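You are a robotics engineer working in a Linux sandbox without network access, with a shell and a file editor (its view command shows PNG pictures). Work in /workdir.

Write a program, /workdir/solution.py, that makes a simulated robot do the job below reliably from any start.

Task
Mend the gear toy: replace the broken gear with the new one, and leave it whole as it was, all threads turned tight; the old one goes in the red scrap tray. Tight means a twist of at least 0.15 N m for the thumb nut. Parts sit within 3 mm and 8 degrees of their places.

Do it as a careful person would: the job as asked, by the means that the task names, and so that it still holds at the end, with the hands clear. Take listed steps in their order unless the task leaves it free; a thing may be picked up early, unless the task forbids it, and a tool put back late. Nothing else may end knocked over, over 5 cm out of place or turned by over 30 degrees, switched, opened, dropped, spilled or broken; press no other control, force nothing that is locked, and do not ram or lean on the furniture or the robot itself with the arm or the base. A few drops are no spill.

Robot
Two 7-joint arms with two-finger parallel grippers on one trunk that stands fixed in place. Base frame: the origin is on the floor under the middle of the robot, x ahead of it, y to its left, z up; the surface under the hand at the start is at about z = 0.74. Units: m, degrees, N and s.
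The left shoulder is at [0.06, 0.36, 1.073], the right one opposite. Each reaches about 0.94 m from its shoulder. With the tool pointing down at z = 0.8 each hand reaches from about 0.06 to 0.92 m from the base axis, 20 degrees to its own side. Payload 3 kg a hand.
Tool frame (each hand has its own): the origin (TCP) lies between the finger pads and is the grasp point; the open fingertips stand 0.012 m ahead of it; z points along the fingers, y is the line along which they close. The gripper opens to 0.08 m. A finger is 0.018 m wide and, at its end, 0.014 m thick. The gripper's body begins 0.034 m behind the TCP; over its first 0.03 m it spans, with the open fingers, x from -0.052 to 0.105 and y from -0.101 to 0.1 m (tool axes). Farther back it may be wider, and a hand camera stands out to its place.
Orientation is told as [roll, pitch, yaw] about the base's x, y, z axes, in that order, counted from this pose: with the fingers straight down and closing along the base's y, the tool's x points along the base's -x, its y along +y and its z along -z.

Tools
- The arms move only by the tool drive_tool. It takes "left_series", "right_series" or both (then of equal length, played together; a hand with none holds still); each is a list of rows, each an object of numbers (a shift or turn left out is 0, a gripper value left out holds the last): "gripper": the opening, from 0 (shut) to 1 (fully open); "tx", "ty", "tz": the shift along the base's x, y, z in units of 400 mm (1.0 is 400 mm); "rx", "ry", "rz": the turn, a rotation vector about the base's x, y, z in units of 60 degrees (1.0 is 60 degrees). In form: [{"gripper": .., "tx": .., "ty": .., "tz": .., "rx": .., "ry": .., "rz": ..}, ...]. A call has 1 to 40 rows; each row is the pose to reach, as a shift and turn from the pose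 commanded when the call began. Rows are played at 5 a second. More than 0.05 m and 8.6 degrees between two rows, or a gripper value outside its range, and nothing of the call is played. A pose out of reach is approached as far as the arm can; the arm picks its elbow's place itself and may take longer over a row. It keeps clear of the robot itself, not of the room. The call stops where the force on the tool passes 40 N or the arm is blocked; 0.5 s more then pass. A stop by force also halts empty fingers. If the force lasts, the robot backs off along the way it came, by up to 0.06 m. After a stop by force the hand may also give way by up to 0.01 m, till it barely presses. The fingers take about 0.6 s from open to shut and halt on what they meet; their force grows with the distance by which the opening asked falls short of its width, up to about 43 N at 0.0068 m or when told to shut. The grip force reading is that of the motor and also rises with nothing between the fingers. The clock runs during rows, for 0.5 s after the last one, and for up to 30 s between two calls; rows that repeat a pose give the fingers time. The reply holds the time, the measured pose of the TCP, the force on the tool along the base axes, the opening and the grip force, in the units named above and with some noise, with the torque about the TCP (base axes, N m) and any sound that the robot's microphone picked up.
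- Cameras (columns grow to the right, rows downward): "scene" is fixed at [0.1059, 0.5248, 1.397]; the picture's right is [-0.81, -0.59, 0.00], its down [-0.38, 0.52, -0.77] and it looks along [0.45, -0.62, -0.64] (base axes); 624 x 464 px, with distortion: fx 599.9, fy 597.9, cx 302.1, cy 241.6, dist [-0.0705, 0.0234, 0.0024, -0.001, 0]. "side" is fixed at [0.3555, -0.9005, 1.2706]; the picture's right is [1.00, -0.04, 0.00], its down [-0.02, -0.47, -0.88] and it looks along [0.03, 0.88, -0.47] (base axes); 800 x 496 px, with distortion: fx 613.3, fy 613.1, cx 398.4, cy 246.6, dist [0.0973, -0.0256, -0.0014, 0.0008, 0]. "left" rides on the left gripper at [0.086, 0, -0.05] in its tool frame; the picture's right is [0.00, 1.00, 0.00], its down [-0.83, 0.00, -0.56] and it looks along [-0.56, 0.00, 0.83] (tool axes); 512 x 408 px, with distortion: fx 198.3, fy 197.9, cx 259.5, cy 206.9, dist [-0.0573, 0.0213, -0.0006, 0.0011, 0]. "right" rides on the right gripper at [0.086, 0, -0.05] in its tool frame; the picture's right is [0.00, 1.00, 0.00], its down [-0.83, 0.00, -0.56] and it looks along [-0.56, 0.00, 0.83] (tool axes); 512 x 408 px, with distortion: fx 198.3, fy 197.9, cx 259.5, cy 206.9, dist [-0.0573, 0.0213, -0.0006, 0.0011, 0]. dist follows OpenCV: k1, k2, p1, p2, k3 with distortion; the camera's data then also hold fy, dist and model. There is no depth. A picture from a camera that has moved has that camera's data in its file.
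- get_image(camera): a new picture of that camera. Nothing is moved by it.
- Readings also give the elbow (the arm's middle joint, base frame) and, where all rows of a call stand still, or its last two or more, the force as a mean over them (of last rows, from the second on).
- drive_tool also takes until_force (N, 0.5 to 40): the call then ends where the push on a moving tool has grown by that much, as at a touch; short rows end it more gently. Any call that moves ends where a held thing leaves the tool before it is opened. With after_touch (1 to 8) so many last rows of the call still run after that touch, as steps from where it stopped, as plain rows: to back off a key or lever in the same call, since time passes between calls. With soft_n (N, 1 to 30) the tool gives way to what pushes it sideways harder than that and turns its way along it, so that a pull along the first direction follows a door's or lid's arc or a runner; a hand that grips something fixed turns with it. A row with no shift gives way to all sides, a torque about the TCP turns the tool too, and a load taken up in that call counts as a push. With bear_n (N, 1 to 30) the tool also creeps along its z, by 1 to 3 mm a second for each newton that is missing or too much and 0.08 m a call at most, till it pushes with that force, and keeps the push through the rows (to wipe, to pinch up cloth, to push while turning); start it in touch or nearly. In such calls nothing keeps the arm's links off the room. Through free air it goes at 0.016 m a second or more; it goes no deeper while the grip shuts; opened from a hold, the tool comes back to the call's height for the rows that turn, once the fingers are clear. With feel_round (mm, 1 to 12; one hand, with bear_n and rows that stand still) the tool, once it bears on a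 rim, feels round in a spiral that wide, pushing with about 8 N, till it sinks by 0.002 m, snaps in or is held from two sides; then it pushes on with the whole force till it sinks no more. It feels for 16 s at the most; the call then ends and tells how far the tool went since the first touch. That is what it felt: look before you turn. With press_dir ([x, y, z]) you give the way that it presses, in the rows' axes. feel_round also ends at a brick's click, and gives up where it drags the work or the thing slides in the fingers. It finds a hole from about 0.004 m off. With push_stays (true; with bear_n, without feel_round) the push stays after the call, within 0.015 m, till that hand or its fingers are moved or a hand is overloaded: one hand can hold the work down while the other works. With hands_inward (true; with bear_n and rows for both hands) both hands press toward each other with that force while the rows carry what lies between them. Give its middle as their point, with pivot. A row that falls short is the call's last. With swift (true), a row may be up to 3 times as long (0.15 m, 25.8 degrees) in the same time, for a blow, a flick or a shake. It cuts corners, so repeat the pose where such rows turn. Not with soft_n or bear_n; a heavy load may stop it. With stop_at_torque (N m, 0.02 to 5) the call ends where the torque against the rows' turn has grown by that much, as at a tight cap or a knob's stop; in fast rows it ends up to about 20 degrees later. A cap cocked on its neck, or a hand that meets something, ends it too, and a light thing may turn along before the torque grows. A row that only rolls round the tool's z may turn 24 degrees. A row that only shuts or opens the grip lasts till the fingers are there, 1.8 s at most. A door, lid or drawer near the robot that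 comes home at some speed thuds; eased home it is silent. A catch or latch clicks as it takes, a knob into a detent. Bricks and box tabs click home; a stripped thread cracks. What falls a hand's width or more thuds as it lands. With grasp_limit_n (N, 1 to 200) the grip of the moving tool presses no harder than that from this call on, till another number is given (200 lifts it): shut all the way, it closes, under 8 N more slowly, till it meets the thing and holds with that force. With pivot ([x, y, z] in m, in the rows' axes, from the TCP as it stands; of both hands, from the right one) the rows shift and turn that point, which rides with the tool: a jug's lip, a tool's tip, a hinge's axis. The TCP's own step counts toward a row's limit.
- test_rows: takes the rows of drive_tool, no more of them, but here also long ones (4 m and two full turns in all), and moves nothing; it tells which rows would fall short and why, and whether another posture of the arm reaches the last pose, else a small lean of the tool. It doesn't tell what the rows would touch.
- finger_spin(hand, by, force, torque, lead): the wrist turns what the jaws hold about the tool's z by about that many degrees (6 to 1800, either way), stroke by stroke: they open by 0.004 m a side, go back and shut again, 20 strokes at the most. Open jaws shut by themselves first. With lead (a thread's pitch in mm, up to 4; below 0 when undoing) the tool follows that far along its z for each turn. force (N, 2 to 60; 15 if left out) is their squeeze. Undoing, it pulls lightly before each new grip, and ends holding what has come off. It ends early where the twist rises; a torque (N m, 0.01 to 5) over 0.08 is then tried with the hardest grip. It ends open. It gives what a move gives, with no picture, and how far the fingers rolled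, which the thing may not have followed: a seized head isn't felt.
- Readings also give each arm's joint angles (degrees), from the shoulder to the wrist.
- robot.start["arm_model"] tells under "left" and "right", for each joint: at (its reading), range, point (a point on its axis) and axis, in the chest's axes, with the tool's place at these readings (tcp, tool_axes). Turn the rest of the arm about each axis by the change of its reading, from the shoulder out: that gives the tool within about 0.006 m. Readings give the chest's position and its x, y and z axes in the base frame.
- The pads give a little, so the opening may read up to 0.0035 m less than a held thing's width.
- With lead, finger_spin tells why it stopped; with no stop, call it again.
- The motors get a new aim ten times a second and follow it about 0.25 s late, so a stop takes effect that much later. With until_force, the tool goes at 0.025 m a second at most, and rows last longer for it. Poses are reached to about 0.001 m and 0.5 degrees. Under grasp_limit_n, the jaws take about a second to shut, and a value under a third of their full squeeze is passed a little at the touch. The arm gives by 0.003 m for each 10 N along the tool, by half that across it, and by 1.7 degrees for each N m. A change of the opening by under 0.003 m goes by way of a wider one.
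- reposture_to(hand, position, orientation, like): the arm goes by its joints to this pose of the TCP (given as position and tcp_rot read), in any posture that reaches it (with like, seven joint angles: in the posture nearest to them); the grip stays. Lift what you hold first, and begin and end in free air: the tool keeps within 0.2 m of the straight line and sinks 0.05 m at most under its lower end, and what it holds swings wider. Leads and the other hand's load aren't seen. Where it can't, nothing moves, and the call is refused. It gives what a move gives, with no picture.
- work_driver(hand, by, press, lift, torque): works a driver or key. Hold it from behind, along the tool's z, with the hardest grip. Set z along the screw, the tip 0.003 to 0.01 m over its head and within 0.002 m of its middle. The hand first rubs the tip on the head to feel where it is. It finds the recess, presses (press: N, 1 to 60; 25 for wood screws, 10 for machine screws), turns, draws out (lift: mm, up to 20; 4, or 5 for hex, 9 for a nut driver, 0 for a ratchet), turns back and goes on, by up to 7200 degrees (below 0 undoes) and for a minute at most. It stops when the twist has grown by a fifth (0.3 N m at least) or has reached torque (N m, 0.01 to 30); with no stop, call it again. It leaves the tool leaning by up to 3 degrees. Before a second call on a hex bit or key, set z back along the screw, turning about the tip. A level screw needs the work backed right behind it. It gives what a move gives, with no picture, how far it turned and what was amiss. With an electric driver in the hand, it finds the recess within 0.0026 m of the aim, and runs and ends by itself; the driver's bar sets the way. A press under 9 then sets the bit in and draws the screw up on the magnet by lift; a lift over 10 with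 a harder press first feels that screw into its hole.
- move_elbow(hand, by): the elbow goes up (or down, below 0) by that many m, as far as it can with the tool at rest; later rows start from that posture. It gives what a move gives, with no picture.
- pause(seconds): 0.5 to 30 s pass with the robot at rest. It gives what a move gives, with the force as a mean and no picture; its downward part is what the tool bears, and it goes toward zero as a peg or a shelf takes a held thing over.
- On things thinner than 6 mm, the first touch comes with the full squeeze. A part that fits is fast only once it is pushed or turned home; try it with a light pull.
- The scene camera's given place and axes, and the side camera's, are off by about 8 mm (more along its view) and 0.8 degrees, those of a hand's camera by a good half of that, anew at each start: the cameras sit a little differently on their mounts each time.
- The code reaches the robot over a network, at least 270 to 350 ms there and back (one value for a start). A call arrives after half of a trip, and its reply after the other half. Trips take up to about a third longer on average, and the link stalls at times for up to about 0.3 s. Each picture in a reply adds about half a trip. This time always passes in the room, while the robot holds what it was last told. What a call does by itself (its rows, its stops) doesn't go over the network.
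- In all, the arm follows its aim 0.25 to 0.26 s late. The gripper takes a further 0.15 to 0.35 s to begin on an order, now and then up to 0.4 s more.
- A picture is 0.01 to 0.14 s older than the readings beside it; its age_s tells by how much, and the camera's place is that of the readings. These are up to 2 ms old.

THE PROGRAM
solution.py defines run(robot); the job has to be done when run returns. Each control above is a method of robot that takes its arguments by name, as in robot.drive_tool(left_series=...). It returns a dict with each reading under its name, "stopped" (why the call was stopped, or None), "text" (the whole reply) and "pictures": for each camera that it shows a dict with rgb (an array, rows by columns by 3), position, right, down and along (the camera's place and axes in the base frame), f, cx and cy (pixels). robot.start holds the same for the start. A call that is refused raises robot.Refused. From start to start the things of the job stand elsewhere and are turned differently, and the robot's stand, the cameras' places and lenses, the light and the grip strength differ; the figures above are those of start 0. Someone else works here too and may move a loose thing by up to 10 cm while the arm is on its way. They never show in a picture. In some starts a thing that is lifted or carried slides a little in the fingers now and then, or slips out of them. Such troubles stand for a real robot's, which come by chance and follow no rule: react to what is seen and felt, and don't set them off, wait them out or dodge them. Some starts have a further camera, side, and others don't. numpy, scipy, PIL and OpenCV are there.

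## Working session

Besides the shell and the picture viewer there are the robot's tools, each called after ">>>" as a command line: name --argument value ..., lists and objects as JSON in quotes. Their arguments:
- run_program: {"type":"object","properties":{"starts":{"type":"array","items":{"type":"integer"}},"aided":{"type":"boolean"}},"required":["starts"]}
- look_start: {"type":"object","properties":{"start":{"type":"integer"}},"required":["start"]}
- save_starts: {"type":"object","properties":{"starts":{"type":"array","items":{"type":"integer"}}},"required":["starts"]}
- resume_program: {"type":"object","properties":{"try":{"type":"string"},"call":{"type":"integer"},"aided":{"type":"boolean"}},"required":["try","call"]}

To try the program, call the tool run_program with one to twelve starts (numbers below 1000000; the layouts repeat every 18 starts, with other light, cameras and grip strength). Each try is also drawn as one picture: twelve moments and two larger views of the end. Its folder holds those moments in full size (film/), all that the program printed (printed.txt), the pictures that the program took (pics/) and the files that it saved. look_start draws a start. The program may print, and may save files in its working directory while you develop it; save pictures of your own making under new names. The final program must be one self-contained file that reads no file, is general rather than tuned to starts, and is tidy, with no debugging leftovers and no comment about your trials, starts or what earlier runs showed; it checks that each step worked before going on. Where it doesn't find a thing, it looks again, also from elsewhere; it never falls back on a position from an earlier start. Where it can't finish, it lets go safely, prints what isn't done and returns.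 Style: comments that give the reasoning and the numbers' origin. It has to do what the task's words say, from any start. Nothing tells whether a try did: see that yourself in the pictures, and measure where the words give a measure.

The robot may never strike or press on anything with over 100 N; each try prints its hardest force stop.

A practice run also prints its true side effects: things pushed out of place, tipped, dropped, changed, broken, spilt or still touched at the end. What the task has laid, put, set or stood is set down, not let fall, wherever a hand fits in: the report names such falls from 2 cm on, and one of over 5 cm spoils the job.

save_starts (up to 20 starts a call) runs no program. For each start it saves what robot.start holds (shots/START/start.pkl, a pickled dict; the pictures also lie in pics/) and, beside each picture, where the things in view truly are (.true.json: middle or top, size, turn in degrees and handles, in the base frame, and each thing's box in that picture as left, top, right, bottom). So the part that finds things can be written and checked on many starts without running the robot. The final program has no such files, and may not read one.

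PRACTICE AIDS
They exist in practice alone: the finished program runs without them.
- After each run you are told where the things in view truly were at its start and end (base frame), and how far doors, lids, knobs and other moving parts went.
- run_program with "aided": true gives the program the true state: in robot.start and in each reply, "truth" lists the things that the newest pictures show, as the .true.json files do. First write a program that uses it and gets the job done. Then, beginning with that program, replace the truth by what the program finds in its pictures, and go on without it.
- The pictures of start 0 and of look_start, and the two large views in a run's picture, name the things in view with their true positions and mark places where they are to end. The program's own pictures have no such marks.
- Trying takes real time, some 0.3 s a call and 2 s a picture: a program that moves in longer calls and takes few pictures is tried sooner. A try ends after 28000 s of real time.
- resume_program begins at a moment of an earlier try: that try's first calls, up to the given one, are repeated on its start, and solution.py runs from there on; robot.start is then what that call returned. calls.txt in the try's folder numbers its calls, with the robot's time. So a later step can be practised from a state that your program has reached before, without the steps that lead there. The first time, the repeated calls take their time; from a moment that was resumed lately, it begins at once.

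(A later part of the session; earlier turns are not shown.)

```bash
cd /workdir; cat dev/src/p4_hand.py dev/src/p5_room.py
```

```text
# ---------------------------------------------------------------------------
# Moving one hand.
# ---------------------------------------------------------------------------

class Trouble(Exception):
    """A step didn't work; the message says why."""


class Missing(Trouble):
    """A thing isn't where it was thought to be."""

    def __init__(self, thing):
        super().__init__(f"the {thing.name} isn't where it was")
        self.thing = thing


def row(step=(0, 0, 0), swing=(0, 0, 0), opening=None):
    """One row of drive_tool, in its units of 0.4 m, 60 degrees and the full 0.08 m opening."""
    values = dict(zip(("tx", "ty", "tz", "rx", "ry", "rz"),
                      np.r_[np.divide(step, 0.4), np.divide(swing, 60)].tolist()))
    return values if opening is None else dict(values, gripper=min(opening / 0.08, 1.0))


class Hand:
    STEP, SWING, ROLL = 0.042, 8.0, 23.5  # a little under what a row may shift, turn and roll
    WRIST_MIDDLE, WRIST_ROOM = -45, 141  # the last joint, kept 23 degrees off both its ends

    def __init__(self, robot, side, readings):
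        self.robot, self.side, self.readings = robot, side, readings
        self.sign = 1 if side == "left" else -1
        self.shoulder = np.array([0.06, 0.36 * self.sign])
        self.mount, self.cast = NOMINAL_MOUNT, None
        self.squeezing = False
        # The place that a picture states is off the readings by a small, steady shift.
        self.offset = (np.asarray(robot.start["pictures"][side]["position"])
                       - place(self.pose @ NOMINAL_MOUNT))

    def read(self, name):
        return self.readings[f"{self.side}_{name}"]

    @property
    def pose(self):
        pose = shift(*self.read("position"))
        pose[:3, :3] = Rotation.from_euler("xyz", self.read("tcp_rot"), degrees=True).as_matrix()
        return pose @ FINGERS_DOWN

    @property
    def width(self):
        return self.read("grip_width")

    def look(self):
        picture = self.robot.get_image(camera=self.side)["pictures"][self.side]
        return View(picture, self.offset, self.mount, self.width, self.cast)

    def polar(self, point):
        """A point's distance and direction from the shoulder, seen from above."""
        x, y = np.asarray(point)[:2] - self.shoulder
        return float(np.hypot(x, y)), float(np.degrees(np.arctan2(y, x)))

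    def point_at(self, radius, direction, height):
        angle = np.radians(direction)
        return np.r_[self.shoulder + radius * np.array([np.cos(angle), np.sin(angle)]), height]

    def within_reach(self, point):
        radius, direction = self.polar(point)
        return self.point_at(np.clip(radius, 0.35, 0.72), direction, point[2])

    def wrist(self, pose):
        """The last joint's angle off its middle, with the elbow above the line to the hand."""
        return wrap(self.sign * (tool_yaw(pose) - self.polar(place(pose))[1]) - self.WRIST_MIDDLE)

    def yaw_at(self, point, wrist):
        return self.polar(point)[1] + self.sign * (wrist + self.WRIST_MIDDLE)

    def strain(self, pose):
        """From 0 for an easy pose to infinity for one beyond the folded or the stretched arm."""
        radius = self.polar(carried(pose, [0, 0, -0.2]))[0]
        if not 0.31 < radius < 0.785 or abs(self.wrist(pose)) > self.WRIST_ROOM + 1:
            return np.inf
        return (max(0.38 - radius, 0) / 0.05) ** 2 + (max(radius - 0.62, 0) / 0.12) ** 2

    def drive(self, rows, **options):
        """Play rows; gives why they were stopped, or None."""
        try:
            reply = self.robot.drive_tool(**{f"{self.side}_series": rows}, **options)
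        except self.robot.Refused as refusal:
            raise Trouble(f"the {self.side} arm refused a move: {refusal}") from refusal
        self.readings.update(reply)
        if "gripper" in rows[0]:
            self.squeezing = "grasp_limit_n" in options
        return reply["stopped"]

    def route(self, goal, height, turn_at, fineness=1):
        """Legs of poses: up to a height, round the shoulder to over the goal and down to it.

        The hand turns on the spot, at the share turn_at of the way, and never through the
        wrist's stop. It stands upright for a long turn, as a plain roll may be three times as fast.
        """
        def state(pose):
            lean = inverse(level(place(pose), tool_yaw(pose))) @ pose @ FINGERS_DOWN
            return np.r_[self.polar(place(pose)), pose[2, 3], self.wrist(pose),
                         turn_between(np.eye(4), lean)]

        def pose_of(values):
            point = self.point_at(*values[:3])
            return level(point, self.yaw_at(point, values[3])) @ turn(*values[4:]) @ FINGERS_DOWN

        first, last = state(self.pose), state(goal)
        spot = np.r_[first[:2] + turn_at * (last[:2] - first[:2]), height]
        lean = first[4:] * (np.linalg.norm(first[4:]) < 1 or abs(last[3] - first[3]) < 50)
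        corners = [first, np.r_[first[:2], height, first[3:]], np.r_[spot, first[3:]],
                   np.r_[spot, first[3], lean], np.r_[spot, last[3], lean], np.r_[spot, last[3:]],
                   np.r_[last[:2], height, last[3:]], last]
        legs = []
        for start, end in zip(corners, corners[1:]):
            change = np.abs(end - start)
            length = np.linalg.norm([change[0], np.radians(change[1]) * max(start[0], end[0]),
                                     change[2]])
            count = max(length / self.STEP, (change[1] + np.linalg.norm(change[4:])) / self.SWING,
                        change[3] / (self.ROLL if np.linalg.norm(start[4:]) < 1 else self.SWING))
            steps = int(np.ceil(count * fineness - 1e-6))
            legs.append([pose_of(start + (end - start) * (k + 1) / steps) for k in range(steps)])
        return legs

    def follow(self, legs, opening=None):
        """Go along a route, with a still row after each long leg, as the arm cuts corners."""
        poses = [pose for leg in legs for pose in leg + leg[1:][-1:]]
        start, rows = self.pose, []
        for pose, following in zip(poses, poses[1:] + [None]):
            rows.append(row(place(pose) - place(start), turn_between(start, pose), opening))
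            # A rotation vector flips at half a turn, so a call ends before that.
            if (following is None or len(rows) == 40
                    or np.linalg.norm(turn_between(start, following)) > 155):
                stopped = self.drive(rows)
                if stopped:
                    raise Trouble(f"the {self.side} hand was {stopped}")
                start, rows = pose, []
        if np.linalg.norm(place(self.pose) - place(start)) > 0.012:
            raise Trouble(f"the {self.side} hand didn't get where it was sent")

    def glide(self, goal, step=STEP, **options):
        """Go straight to a pose nearby; gives why it was stopped, or None."""
        way, swing = place(goal) - place(self.pose), turn_between(self.pose, goal)
        count = int(max(np.linalg.norm(way) / step, np.linalg.norm(swing) / self.SWING)) + 1
        shares = [(k + 1) / count for k in range(count)] + [1]
        return self.drive([row(way * share, swing * share) for share in shares], **options)

    def rise(self, height, step=0.02, **options):
        return self.glide(raised(self.pose, height), step, **options)

    def approach(self, goal):
        """Come down on a pose from above.

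        Friction leaves each move up to 1 mm off, so the last stretch is taken in short moves
        that each correct the one before.
        """
        for height in (0.008, 0.003, 0, 0):
            if height == 0 and np.linalg.norm(place(self.pose) - place(goal)) < 0.45 * MM:
                break
            if self.pose[2, 3] > goal[2, 3] + height - 2 * MM or height == 0:
                if self.glide(raised(goal, height), 0.005, until_force=6):
                    self.rise(0.03)
                    raise Trouble(f"the {self.side} hand met something on its way down")

    def push_down(self, depth, force):
        """Go down slowly by this much at the most; tells whether the force was met."""
        return bool(self.rise(-depth, 0.002, until_force=force))

    def open(self, opening):
        self.drive([row(opening=opening)])

    def shut(self, force):
        self.drive([row(opening=0), row()], grasp_limit_n=force)


# ---------------------------------------------------------------------------
# What stands where, and how much room a hand has among it.
# ---------------------------------------------------------------------------

TABLE = 0.74  # from the task
MAT = TABLE + 9 * MM  # the repair mat's top, found by touch


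def solids_of(shape):
    return [solid for _, solids in shape for solid in solids]


def skin(solids, spacing):
    """Points about this far apart all over the solids."""
    points = []
    for solid in solids:
        for a, b, c in solid[ConvexHull(solid).simplices]:
            count = int(max(np.linalg.norm([b - a, c - b, a - c], axis=1)) / spacing) + 1
            i, j = np.tril_indices(count + 1)
            points.append(a + np.outer(i / count, b - a) + np.outer(j / count, c - b))
    points = np.vstack(points)
    return points[np.unique(np.round(points / spacing), axis=0, return_index=True)[1]]


# The gripper's body as the task gives it, and the wrist above it.
BODY_SKIN = skin([block([-52, 105], [-101, 101], [-64, -34]), rod(55, -200, -64)], 9 * MM)


@functools.lru_cache(maxsize=None)
def hand_skin(opening_mm):
    return np.vstack([BODY_SKIN, skin(finger_solids(opening_mm * MM), 5 * MM)])


def clearance(obstacles, points, enough):
    """How near the points come to the obstacles, counted up to what is enough."""
    return float(min(obstacles.query(points, distance_upper_bound=enough)[0].min(), enough))


class Thing:
    """Something that lies by itself or rides on a carrier: the toy, the tray or a hand."""

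    def __init__(self, name, shape, period):
        self.name, self.shape = name, shape
        self.period = period  # it looks the same when turned by this much; 0 if it is round
        # How far a fit may move it, in mm and degrees: on a level surface, and freely.
        self.sliding = (30, 30, 0, 0, 0, 30 if period else 0)
        self.tilting = (30, 30, 10, 20, 20, 30 if period else 0)
        self.carrier, self.local = None, None
        self.skin = skin(solids_of(shape), 4 * MM)

    @property
    def pose(self):
        return self.carrier.pose @ self.local if self.carrier else self.local

    def put(self, pose, carrier=None):
        self.carrier, self.local = carrier, inverse(carrier.pose) @ pose if carrier else pose


class Part(Thing):
    """A part of the toy.

    seat: its pose in the toy. entry: how far above that it first meets a shaft, stud or pin.
    grip: the TCP's height over its underside when it is held. width: what the fingers then read.
    """

    def __init__(self, name, shape, period, seat, entry=0, grip=0, width=0, round_grip=True):
        super().__init__(name, shape, period)
        self.seat, self.entry, self.grip, self.width = seat, entry * MM, grip * MM, width * MM
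        self.opening = self.width + 16 * MM
        self.grip_turns = range(0, 360, 15 if round_grip else 180)

    def grip_pose(self, yaw, lean=0):
        """The tool's pose in the part's frame."""
        return tool_pose((0, 0, self.grip), yaw, lean)


class Table:
    """The mat and the things round it that are no part of the job, as seen from above."""

    def __init__(self, views, toy, hidden):
        mat = from_above(views, "mat", MAT, hidden)
        wood = from_above(views, "wood", TABLE, hidden)
        seen = np.isfinite(mat) & np.isfinite(wood)
        bare = cv2.morphologyEx(np.uint8(seen & (mat > 0.5)), cv2.MORPH_OPEN, np.ones((5, 5)))
        # The floor may have the same hue; the mat is the patch that surrounds the toy.
        labels = cv2.connectedComponents(bare, connectivity=4)[1]
        nearby = labels[(labels > 0) & cells_near(toy, 0.15)]
        if len(nearby) * CELL ** 2 < 0.005:
            raise Trouble("the repair mat isn't in sight")
        bare = np.uint8(labels == np.bincount(nearby).argmax())
        self.mat = cv2.fillConvexPoly(np.zeros_like(bare), cv2.convexHull(cv2.findNonZero(bare)), 1)
        # Loose things are looked for on the mat and as far off it as they may be moved.
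        off_mat = distances_to(self.mat)
        self.area = off_mat < 0.1
        # Parts are set down 10 mm or more from the mat's edge and from whatever else is on it.
        free = cv2.morphologyEx(bare | (self.mat & ~seen), cv2.MORPH_CLOSE, np.ones((5, 5)))
        self.free = distances_to(1 - free) > 0.01
        # What hides the table beyond the mat may be as tall as the leaflet, 0.27 m.
        beyond = CELLS[..., 0] > CELLS[self.mat > 0, 0].mean()
        other = np.uint8(seen & beyond & (wood < 0.15) & (mat < 0.3) & (off_mat > 0.008))
        other = cv2.morphologyEx(other, cv2.MORPH_OPEN, np.ones((9, 9)))
        rim = (other > cv2.erode(other, np.ones((3, 3)))) & (off_mat < 0.2)
        self.others = np.array([(x, y, z) for x, y in CELLS[rim][::2]
                                for z in np.arange(TABLE, TABLE + 0.27, 0.008)]).reshape(-1, 3)

    def room(self, obstacles):
        """For each cell, how far it is from the obstacles; below 0 where the mat isn't free."""
        taken = np.zeros(CELLS.shape[:2], bool)
        taken[cells_of(obstacles)] = True
        return np.where(self.free, distances_to(taken), -1)

    def rule_out(self, pose):
        self.free &= ~cells_near(pose, 0.02)
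```

```bash
cd /workdir; cat dev/src/p6_bench.py
```

```text
# ---------------------------------------------------------------------------
# The work bench: keeping track of the things, and handling any one of them.
# ---------------------------------------------------------------------------

# With this share of its outline on clear edges a thing counts as seen, and as surely seen.
SEEN, SURE = 0.25, 0.5
HOVER = 0.045  # from this far over its grip, a thing shows whole in front of the fingers
CARRY_FORCE = 25  # N; some fifty times the weight of any part


class Bench:
    def __init__(self, robot):
        readings = dict(robot.start)
        self.hands = [Hand(robot, side, readings) for side in ("left", "right")]
        self.table = None
        self.toy = Thing("toy", BASE, 360)
        self.tray = Thing("scrap tray", TRAY, 180)
        # Headings of the seats are first guesses from the leaflet; they are measured on the toy.
        self.flower = Part("flower wheel", FLOWER, 72, level((0.042, 0, 0.048), 15), 11, 39.5, 20)
        self.crank = Part("crank", CRANK, 360, level((-0.042, 0, 0.048), 15), 11, 19.5, 21.3,
                          round_grip=False)
        self.nuts = [Part("thumb nut", NUT, 0, shift(x, 0, 0.045), 11, 21.5, 25)
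                     for x in (-0.084, 0.084)]
        self.cover = Part("cover", COVER, 180, shift(z=0.041), 18, 13.5, 54, round_grip=False)
        self.old_gear, self.new_gear = (
            Part(name, big_gear(colour), 22.5, shift(z=0.019), 14, 23, 17)
            for name, colour in (("broken gear", "cream"), ("new gear", "orange")))
        self.small_gears = [Part(name, small_gear(colour), 30, level((x, 0, 0.019), 15))
                            for name, colour, x in (("crank gear", "red", -0.042),
                                                    ("flower gear", "blue", 0.042))]
        self.parts = [*self.small_gears, self.old_gear, self.cover, *self.nuts,
                      self.crank, self.flower]
        for part in self.parts:
            part.carrier, part.local = self.toy, part.seat
        self.parts.append(self.new_gear)

    def things(self, but=None):
        """All whose place is known, but for one thing and what rides on it."""
        return [thing for thing in [self.toy, self.tray, *self.parts]
                if thing.local is not None and but not in (thing, thing.carrier or thing)
                and (thing.carrier is not self.toy or self.toy.local is not None)]

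    def solids(self, but=None):
        return [solid for thing in self.things(but) for solid in solids_of(moved(thing.shape, thing.pose))]

    def held_by(self, hand):
        return next((part for part in self.parts if part.carrier is hand), None)

    def other(self, hand):
        return self.hands[hand is self.hands[0]]

    # Looking

    def looks(self, thing):
        """A thing's shape, with the parts on it that help to place it and those that hide it."""
        marks = [*self.nuts, self.crank, self.flower]
        if self.cover.carrier is not self.toy:
            marks += self.small_gears
        shape = list(thing.shape)
        for part in self.parts:
            if part.carrier is thing:
                shape += moved(part.shape, part.local, part in marks)
        for part in self.parts:
            if isinstance(part.carrier, Hand) and part is not thing and thing.local is not None:
                shape += moved(part.shape, inverse(thing.pose) @ part.pose, False)
        return shape

    def sightings(self, views, thing, area):
        """Poses within an area where a thing's colours and outline show, as (score, share, pose)."""
        shape = self.looks(thing)
        hidden = [solid for other in self.things(but=thing) if other is not self.tray
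                  for solid in solids_of(moved(other.shape, other.pose))]
        found = []
        for score, guess in likely_poses(views, shape, shift(z=MAT), thing.period or 10, area, hidden):
            if thing.local is not None:
                # Of the headings that look alike, the one nearest to the last is taken.
                change = heading(guess) - heading(thing.pose)
                guess = spun(guess, wrap(change, 180 if thing is self.toy else thing.period or 1) - change)
            if score > 0.15:
                found += [(score, *settle(view, shape, guess, thing.sliding)) for view in views]
        return found

    def measure(self, view, thing):
        """Correct a thing's pose by a picture from nearby; tells whether it was seen."""
        shape = self.looks(thing)
        fits = [settle(view, shape, thing.pose, thing.sliding)]
        if fits[0][0] < SURE or apart(fits[0][1], thing.pose) > 4 * MM:
            fits += [sighting[1:] for sighting in
                     self.sightings([view], thing, cells_near(thing.pose, 0.11))]
        share, pose = max(fits, key=lambda fitted: fitted[0])
        if share < SURE and thing is not self.toy:
            # It may lie askew, over the mat's edge say, or lower down on the table.
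            askew = [settle(view, shape, start, thing.tilting) for _, start in fits]
            askew = [(better, other) for better, other in askew if better > share + 0.15
                     and TABLE - 3 * MM < carried(other, thing.skin)[:, 2].min() < MAT + 2 * MM]
            share, pose = max(askew + [(share, pose)], key=lambda fitted: fitted[0])
        if share >= SEEN:
            thing.put(pose, thing.carrier)
        return share >= SEEN

    def refine(self, view, thing, spread):
        """Correct by a picture the pose of a thing that can only have moved a little."""
        share, pose = settle(view, self.looks(thing), thing.pose, spread)
        if share >= SEEN:
            thing.put(pose, thing.carrier)
        return share >= SEEN

    def overview(self, hand, point):
        """A picture from high up, leaning so that the camera looks nearly straight down."""
        point = hand.within_reach((*point[:2], 1.02))
        self.travel(hand, tool_pose(point, 0, -15), None if self.held_by(hand) else 0.08)
        return hand.look()

    def overviews(self):
        """Pictures of all the table in reach; a picture spans 0.8 m across and 0.6 m ahead."""
        for x, left, right in ((0.42, 0.16, -0.32), (0.54, 0.05, -0.45), (0.4, 0.35, -0.15)):
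            yield [self.overview(hand, (x, y)) for hand, y in zip(self.hands, (left, right))]

    def recognise(self, views, thing):
        """Look for a thing all over the table; tells whether it was found."""
        area = self.table.area if self.table else np.ones(CELLS.shape[:2], bool)
        found = [(score + share, pose) for score, share, pose in self.sightings(views, thing, area)
                 if score + share > 0.5]
        if found:
            thing.put(max(found, key=lambda entry: entry[0])[1])
        return bool(found)

    def find(self, thing):
        """Look from above where a thing was last, and then everywhere."""
        if thing.local is not None:
            last = place(thing.pose)
            hand = min(self.hands, key=lambda hand: hand.polar(last)[0] + bool(self.held_by(hand)))
            if self.recognise([self.overview(hand, last)], thing):
                return
        if not any(self.recognise(views, thing) for views in self.overviews()):
            raise Trouble(f"the {thing.name} is nowhere to be seen")

    def survey(self):
        """Find the toy, set the cameras right on it, and then find the mat and the other things."""
        views = next((views for views in self.overviews() if self.recognise(views, self.toy)), None)
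        if not views:
            raise Trouble("the toy is nowhere to be seen")
        closer = [view for hand, overview in zip(self.hands[::-1], views[::-1])
                  for view in self.calibrate(hand, overview)]
        self.table = Table(views + closer, self.toy.pose, self.solids())
        for thing in (self.tray, self.new_gear):
            if not self.recognise(views, thing):
                self.find(thing)
        self.table = Table(views + closer, self.toy.pose, self.solids())

    def calibrate(self, hand, overview):
        """Find how the hand's camera sits, from pictures of the toy at three turns of the wrist.

        The overview's other place tells a turn of the camera from one of the toy.
        """
        views = []
        for wrist, along, height in ((0, 0, 0.19), (-115, -0.04, 0.15), (115, 0.04, 0.14)):
            point = hand.within_reach(carried(self.toy.pose, (along, 0, height)))
            self.travel(hand, tool_pose(point, hand.yaw_at(point, wrist)), 0.08)
            views.append(hand.look())
        hand.cast = np.median([view.cast for view in views], axis=0)
        for view in views + [overview]:
            view.balance(hand.cast)
        pose, _ = fit(views, self.looks(self.toy), self.toy.pose,
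                      reaches=(20, 14, 10, 7, 5, 4, 3), calibrate=True)
        for part in (self.crank, self.flower):
            turned, _ = fit(views, part.shape, pose @ part.seat, (0, 0, 0, 0, 0, 30))
            part.local = part.seat = inverse(pose) @ turned
        shape = self.looks(self.toy)
        if min(fit([view], shape, pose, (0.1, 0.1, 0, 0, 0, 0), (2,))[1] for view in views) < SEEN:
            raise Missing(self.toy)
        overview.mount = views[0].mount
        earlier, share = fit([overview], shape, pose)
        unmoved = share >= SEEN and apart(earlier, pose) < 0.008
        pose, _ = fit(views + [overview] * unmoved, shape, pose, reaches=(5, 3, 2, 2), calibrate=True)
        hand.mount = views[0].mount
        self.toy.put(pose)
        return views

    def check_hold(self, hand, view):
        """Make sure that the hand still has its part, and see how it sits in the fingers."""
        part = self.held_by(hand)
        if hand.width < part.width / 2:
            part.put(part.pose)
            raise Missing(part)
        # Between flat pads a part can only slide along them and swing about the closing line.
        tool, share = fit([view], moved(part.shape, part.local), view.tool, (1, 0.3, 1, 0.3, 2, 2))
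        if share >= SEEN:
            part.local = inverse(view.tool) @ tool @ part.local

    # Getting about

    def obstacles(self, but=None, more=()):
        points = [carried(thing.pose, thing.skin) for thing in self.things(but)
                  if not isinstance(thing.carrier, Hand)]
        around_mat = self.table.others if self.table else np.zeros((0, 3))
        return cKDTree(np.vstack([around_mat, *points, *more]))

    def make_room(self, hand, goal):
        """Swing the other arm outwards if the way leads near its hand."""
        other = self.other(hand)
        way = np.linspace(place(hand.pose), place(goal), 8)[:, :2]
        if np.linalg.norm(way - place(other.pose)[:2], axis=1).min() > 0.36:
            return
        # Each hand sweeps 0.15 m round its TCP; the rest is for the forearms.
        for direction in other.sign * np.arange(-30, 56, 5):
            point = other.point_at(0.42, direction, max(other.pose[2, 3], 0.93))
            if np.linalg.norm(way - point[:2], axis=1).min() > 0.42 and (
                    other.sign * (point[1] - goal[1, 3]) > 0.25):
                break
        wrist = np.clip(other.wrist(other.pose), -Hand.WRIST_ROOM, Hand.WRIST_ROOM)
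        other.follow(other.route(tool_pose(point, other.yaw_at(point, wrist)), point[2], 1))

    def travel(self, hand, goal, opening=None, beside=False):
        """Take the lowest way to a pose that leaves 15 mm of room all round.

        With beside, the other hand stays, and this one turns before it sets out.
        """
        if not beside:
            self.make_room(hand, goal)
        points = hand_skin(round(max(hand.width, opening or 0) / MM))
        part = self.held_by(hand)
        if part:
            points = np.vstack([points, carried(part.local, part.skin)])
        obstacles = self.obstacles()
        lowest = max(hand.pose[2, 3], goal[2, 3])
        ways = []
        for height, turn_at in itertools.product(np.arange(lowest, max(lowest, 0.93) + MM, 0.012),
                                                 (0,) if beside else (0.5, 0, 1)):
            legs = hand.route(goal, height, turn_at, fineness=3)[1:-1]
            swept = np.vstack([carried(pose, points) for leg in legs for pose in leg] or [points])
            ways.append((clearance(obstacles, swept, 0.015), height, turn_at))
            if ways[-1][0] == 0.015:
                break
        _, height, turn_at = max(ways, key=lambda way: way[0])
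        hand.follow(hand.route(goal, height, turn_at), opening)

    def come_to(self, hand, thing, pose, opening=None):
        """Bring a hand to a pose in a thing's frame, and see from there that the thing has stayed."""
        for _ in range(3):
            goal = thing.pose @ pose
            if np.isinf(hand.strain(goal)):
                raise Trouble(f"the {thing.name} is out of the {hand.side} hand's reach")
            self.travel(hand, goal, opening)
            view = hand.look()
            if self.held_by(hand):
                self.check_hold(hand, view)
            if not self.measure(view, thing):
                break
            if apart(goal, thing.pose @ pose) < 0.012:
                return view
        raise Missing(thing)

    # Choosing grips and places

    def awkwardness(self, hand, pose, opening, obstacles):
        """How hard a pose is to reach and how tight; infinite if it can't be taken."""
        strain = hand.strain(pose)
        if np.isinf(strain):
            return strain
        room = clearance(obstacles, carried(pose, hand_skin(round(opening / MM))), 0.02)
        return strain + ((0.02 - room) / 0.006) ** 2

    def effort(self, hand, start, goal):
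        """A small cost for the way between two poses, to choose among equals."""
        return apart(start, goal) + abs(hand.wrist(start) - hand.wrist(goal)) / 600

    def best_grip(self, part, targets=()):
        """The hand, and its pose in the part's frame, that best suit the part and a target."""
        obstacles = self.obstacles(but=part)
        choices = []
        for hand, yaw in itertools.product(self.hands, part.grip_turns):
            grip = part.grip_pose(yaw)
            start = part.pose @ grip
            cost = (self.awkwardness(hand, start, part.opening, obstacles)
                    + self.effort(hand, hand.pose, start))
            if targets and np.isfinite(cost):
                cost += self.best_target(hand, part, grip, targets, obstacles)[0]
            choices.append((cost, hand, grip))
        cost, hand, grip = min(choices, key=lambda choice: choice[0])
        if np.isinf(cost):
            raise Trouble(f"no hand can take the {part.name} where it has to go")
        return hand, grip

    def best_target(self, hand, part, grip, targets, obstacles):
        """Of poses that are all right for a part, the easiest with this grip, with its cost."""
        return min(((self.awkwardness(hand, target @ grip, part.opening, obstacles)
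                     + self.effort(hand, part.pose @ grip, target @ grip), target)
                    for target in targets), key=lambda choice: choice[0])

    def parking(self, hand, part, grip, keep_clear=()):
        """The nearest pose on the mat with room to set a part down and take it up again."""
        obstacles = self.obstacles(but=part, more=keep_clear)
        room = self.table.room(obstacles.data[obstacles.data[:, 2] < MAT + 0.07])
        spots = CELLS[::5, ::5][room[::5, ::5] > 0.015]
        outline = part.skin[np.unique(np.round(part.skin[:, :2] / 0.006), axis=0, return_index=True)[1]]
        options = []
        for angle in range(-90, 91, 15):
            yaw = heading(part.pose) + angle
            gaps = room[cells_of(spots[:, None] + carried(turn(z=yaw), outline)[:, :2])].min(1)
            costs = (10 * np.linalg.norm(spots - place(part.pose)[:2], axis=1) + abs(angle) / 200
                     + (np.maximum(0.035 - gaps, 0) / 0.008) ** 2)
            options += [(cost, yaw, *spot) for cost, spot in zip(costs[gaps > 0.008],
                                                                 spots[gaps > 0.008])]
        best = np.inf, None
        for cost, yaw, x, y in sorted(options):
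            if cost > best[0]:
                break
            pose = level((x, y, MAT), yaw)
            cost += self.effort(hand, part.pose @ grip, pose @ grip)
            for tool in (grip, part.grip_pose(tool_yaw(grip))):
                if cost + hand.strain(pose @ tool) >= best[0]:
                    break
                cost += self.awkwardness(hand, pose @ tool, part.opening, obstacles)
            else:
                best = min(best, (cost, pose), key=lambda choice: choice[0])
        return best

    # Handling

    def take(self, hand, part, force=CARRY_FORCE):
        """Shut the fingers on a part, which they centre between them."""
        hand.shut(force)
        if abs(hand.width - part.width) > 0.004:
            hand.open(part.opening)
            hand.rise(HOVER)
            raise Missing(part)
        local = inverse(hand.pose) @ part.pose
        return shift(y=-local[1, 3]) @ local

    def lift(self, hand, part, local, height):
        """Lift a gripped part; if it drags the toy along, put it back."""
        start = hand.pose
        if hand.rise(height, 0.005, until_force=3):
            hand.glide(start, 0.005, until_force=5)
            raise Trouble(f"the {part.name} doesn't come free")
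        part.carrier, part.local = hand, local

    def pick_up(self, part, targets=()):
        """Get a loose part into a hand that can take it to one of the targets."""
        if isinstance(part.carrier, Hand):
            return part.carrier
        hand, grip = self.best_grip(part, targets)
        self.come_to(hand, part, raised(grip, HOVER), part.opening)
        hand.approach(part.pose @ grip)
        self.lift(hand, part, self.take(hand, part), 0.015)
        return hand

    def set_down(self, hand, part, pose, carrier=None):
        """Lower a part from over a pose until it stands, and let go."""
        goal = pose @ inverse(part.local)
        hand.glide(raised(goal, 0.005), 0.005, until_force=3)
        if not hand.push_down(0.02, 2) or hand.pose[2, 3] > goal[2, 3] + 0.004:
            hand.rise(0.03)
            self.table.rule_out(pose)
            raise Trouble(f"the {part.name} found no footing")
        standing = part.pose
        part.put(level((*place(standing)[:2], pose[2, 3]), heading(standing)), carrier)
        hand.open(part.opening)
        hand.rise(HOVER)
        if not self.measure(hand.look(), part):
            raise Missing(part)

    def park(self, part, keep_clear=()):
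        """Set a held part aside on the mat."""
        hand = part.carrier
        cost, pose = self.parking(hand, part, inverse(part.local), keep_clear)
        if np.isinf(cost):
            raise Trouble(f"there is no room for the {part.name}")
        self.travel(hand, raised(pose @ inverse(part.local), 0.02))
        self.check_hold(hand, hand.look())
        self.set_down(hand, part, pose)

    def clear_hands(self):
        """Let go of whatever is still fixed to the toy, and lift both hands off."""
        for hand in self.hands:
            if hand.pose[2, 3] < MAT + 0.12:
                if hand.squeezing and not self.held_by(hand):
                    hand.open(hand.width + 0.008)
                hand.rise(MAT + 0.13 - hand.pose[2, 3])
```

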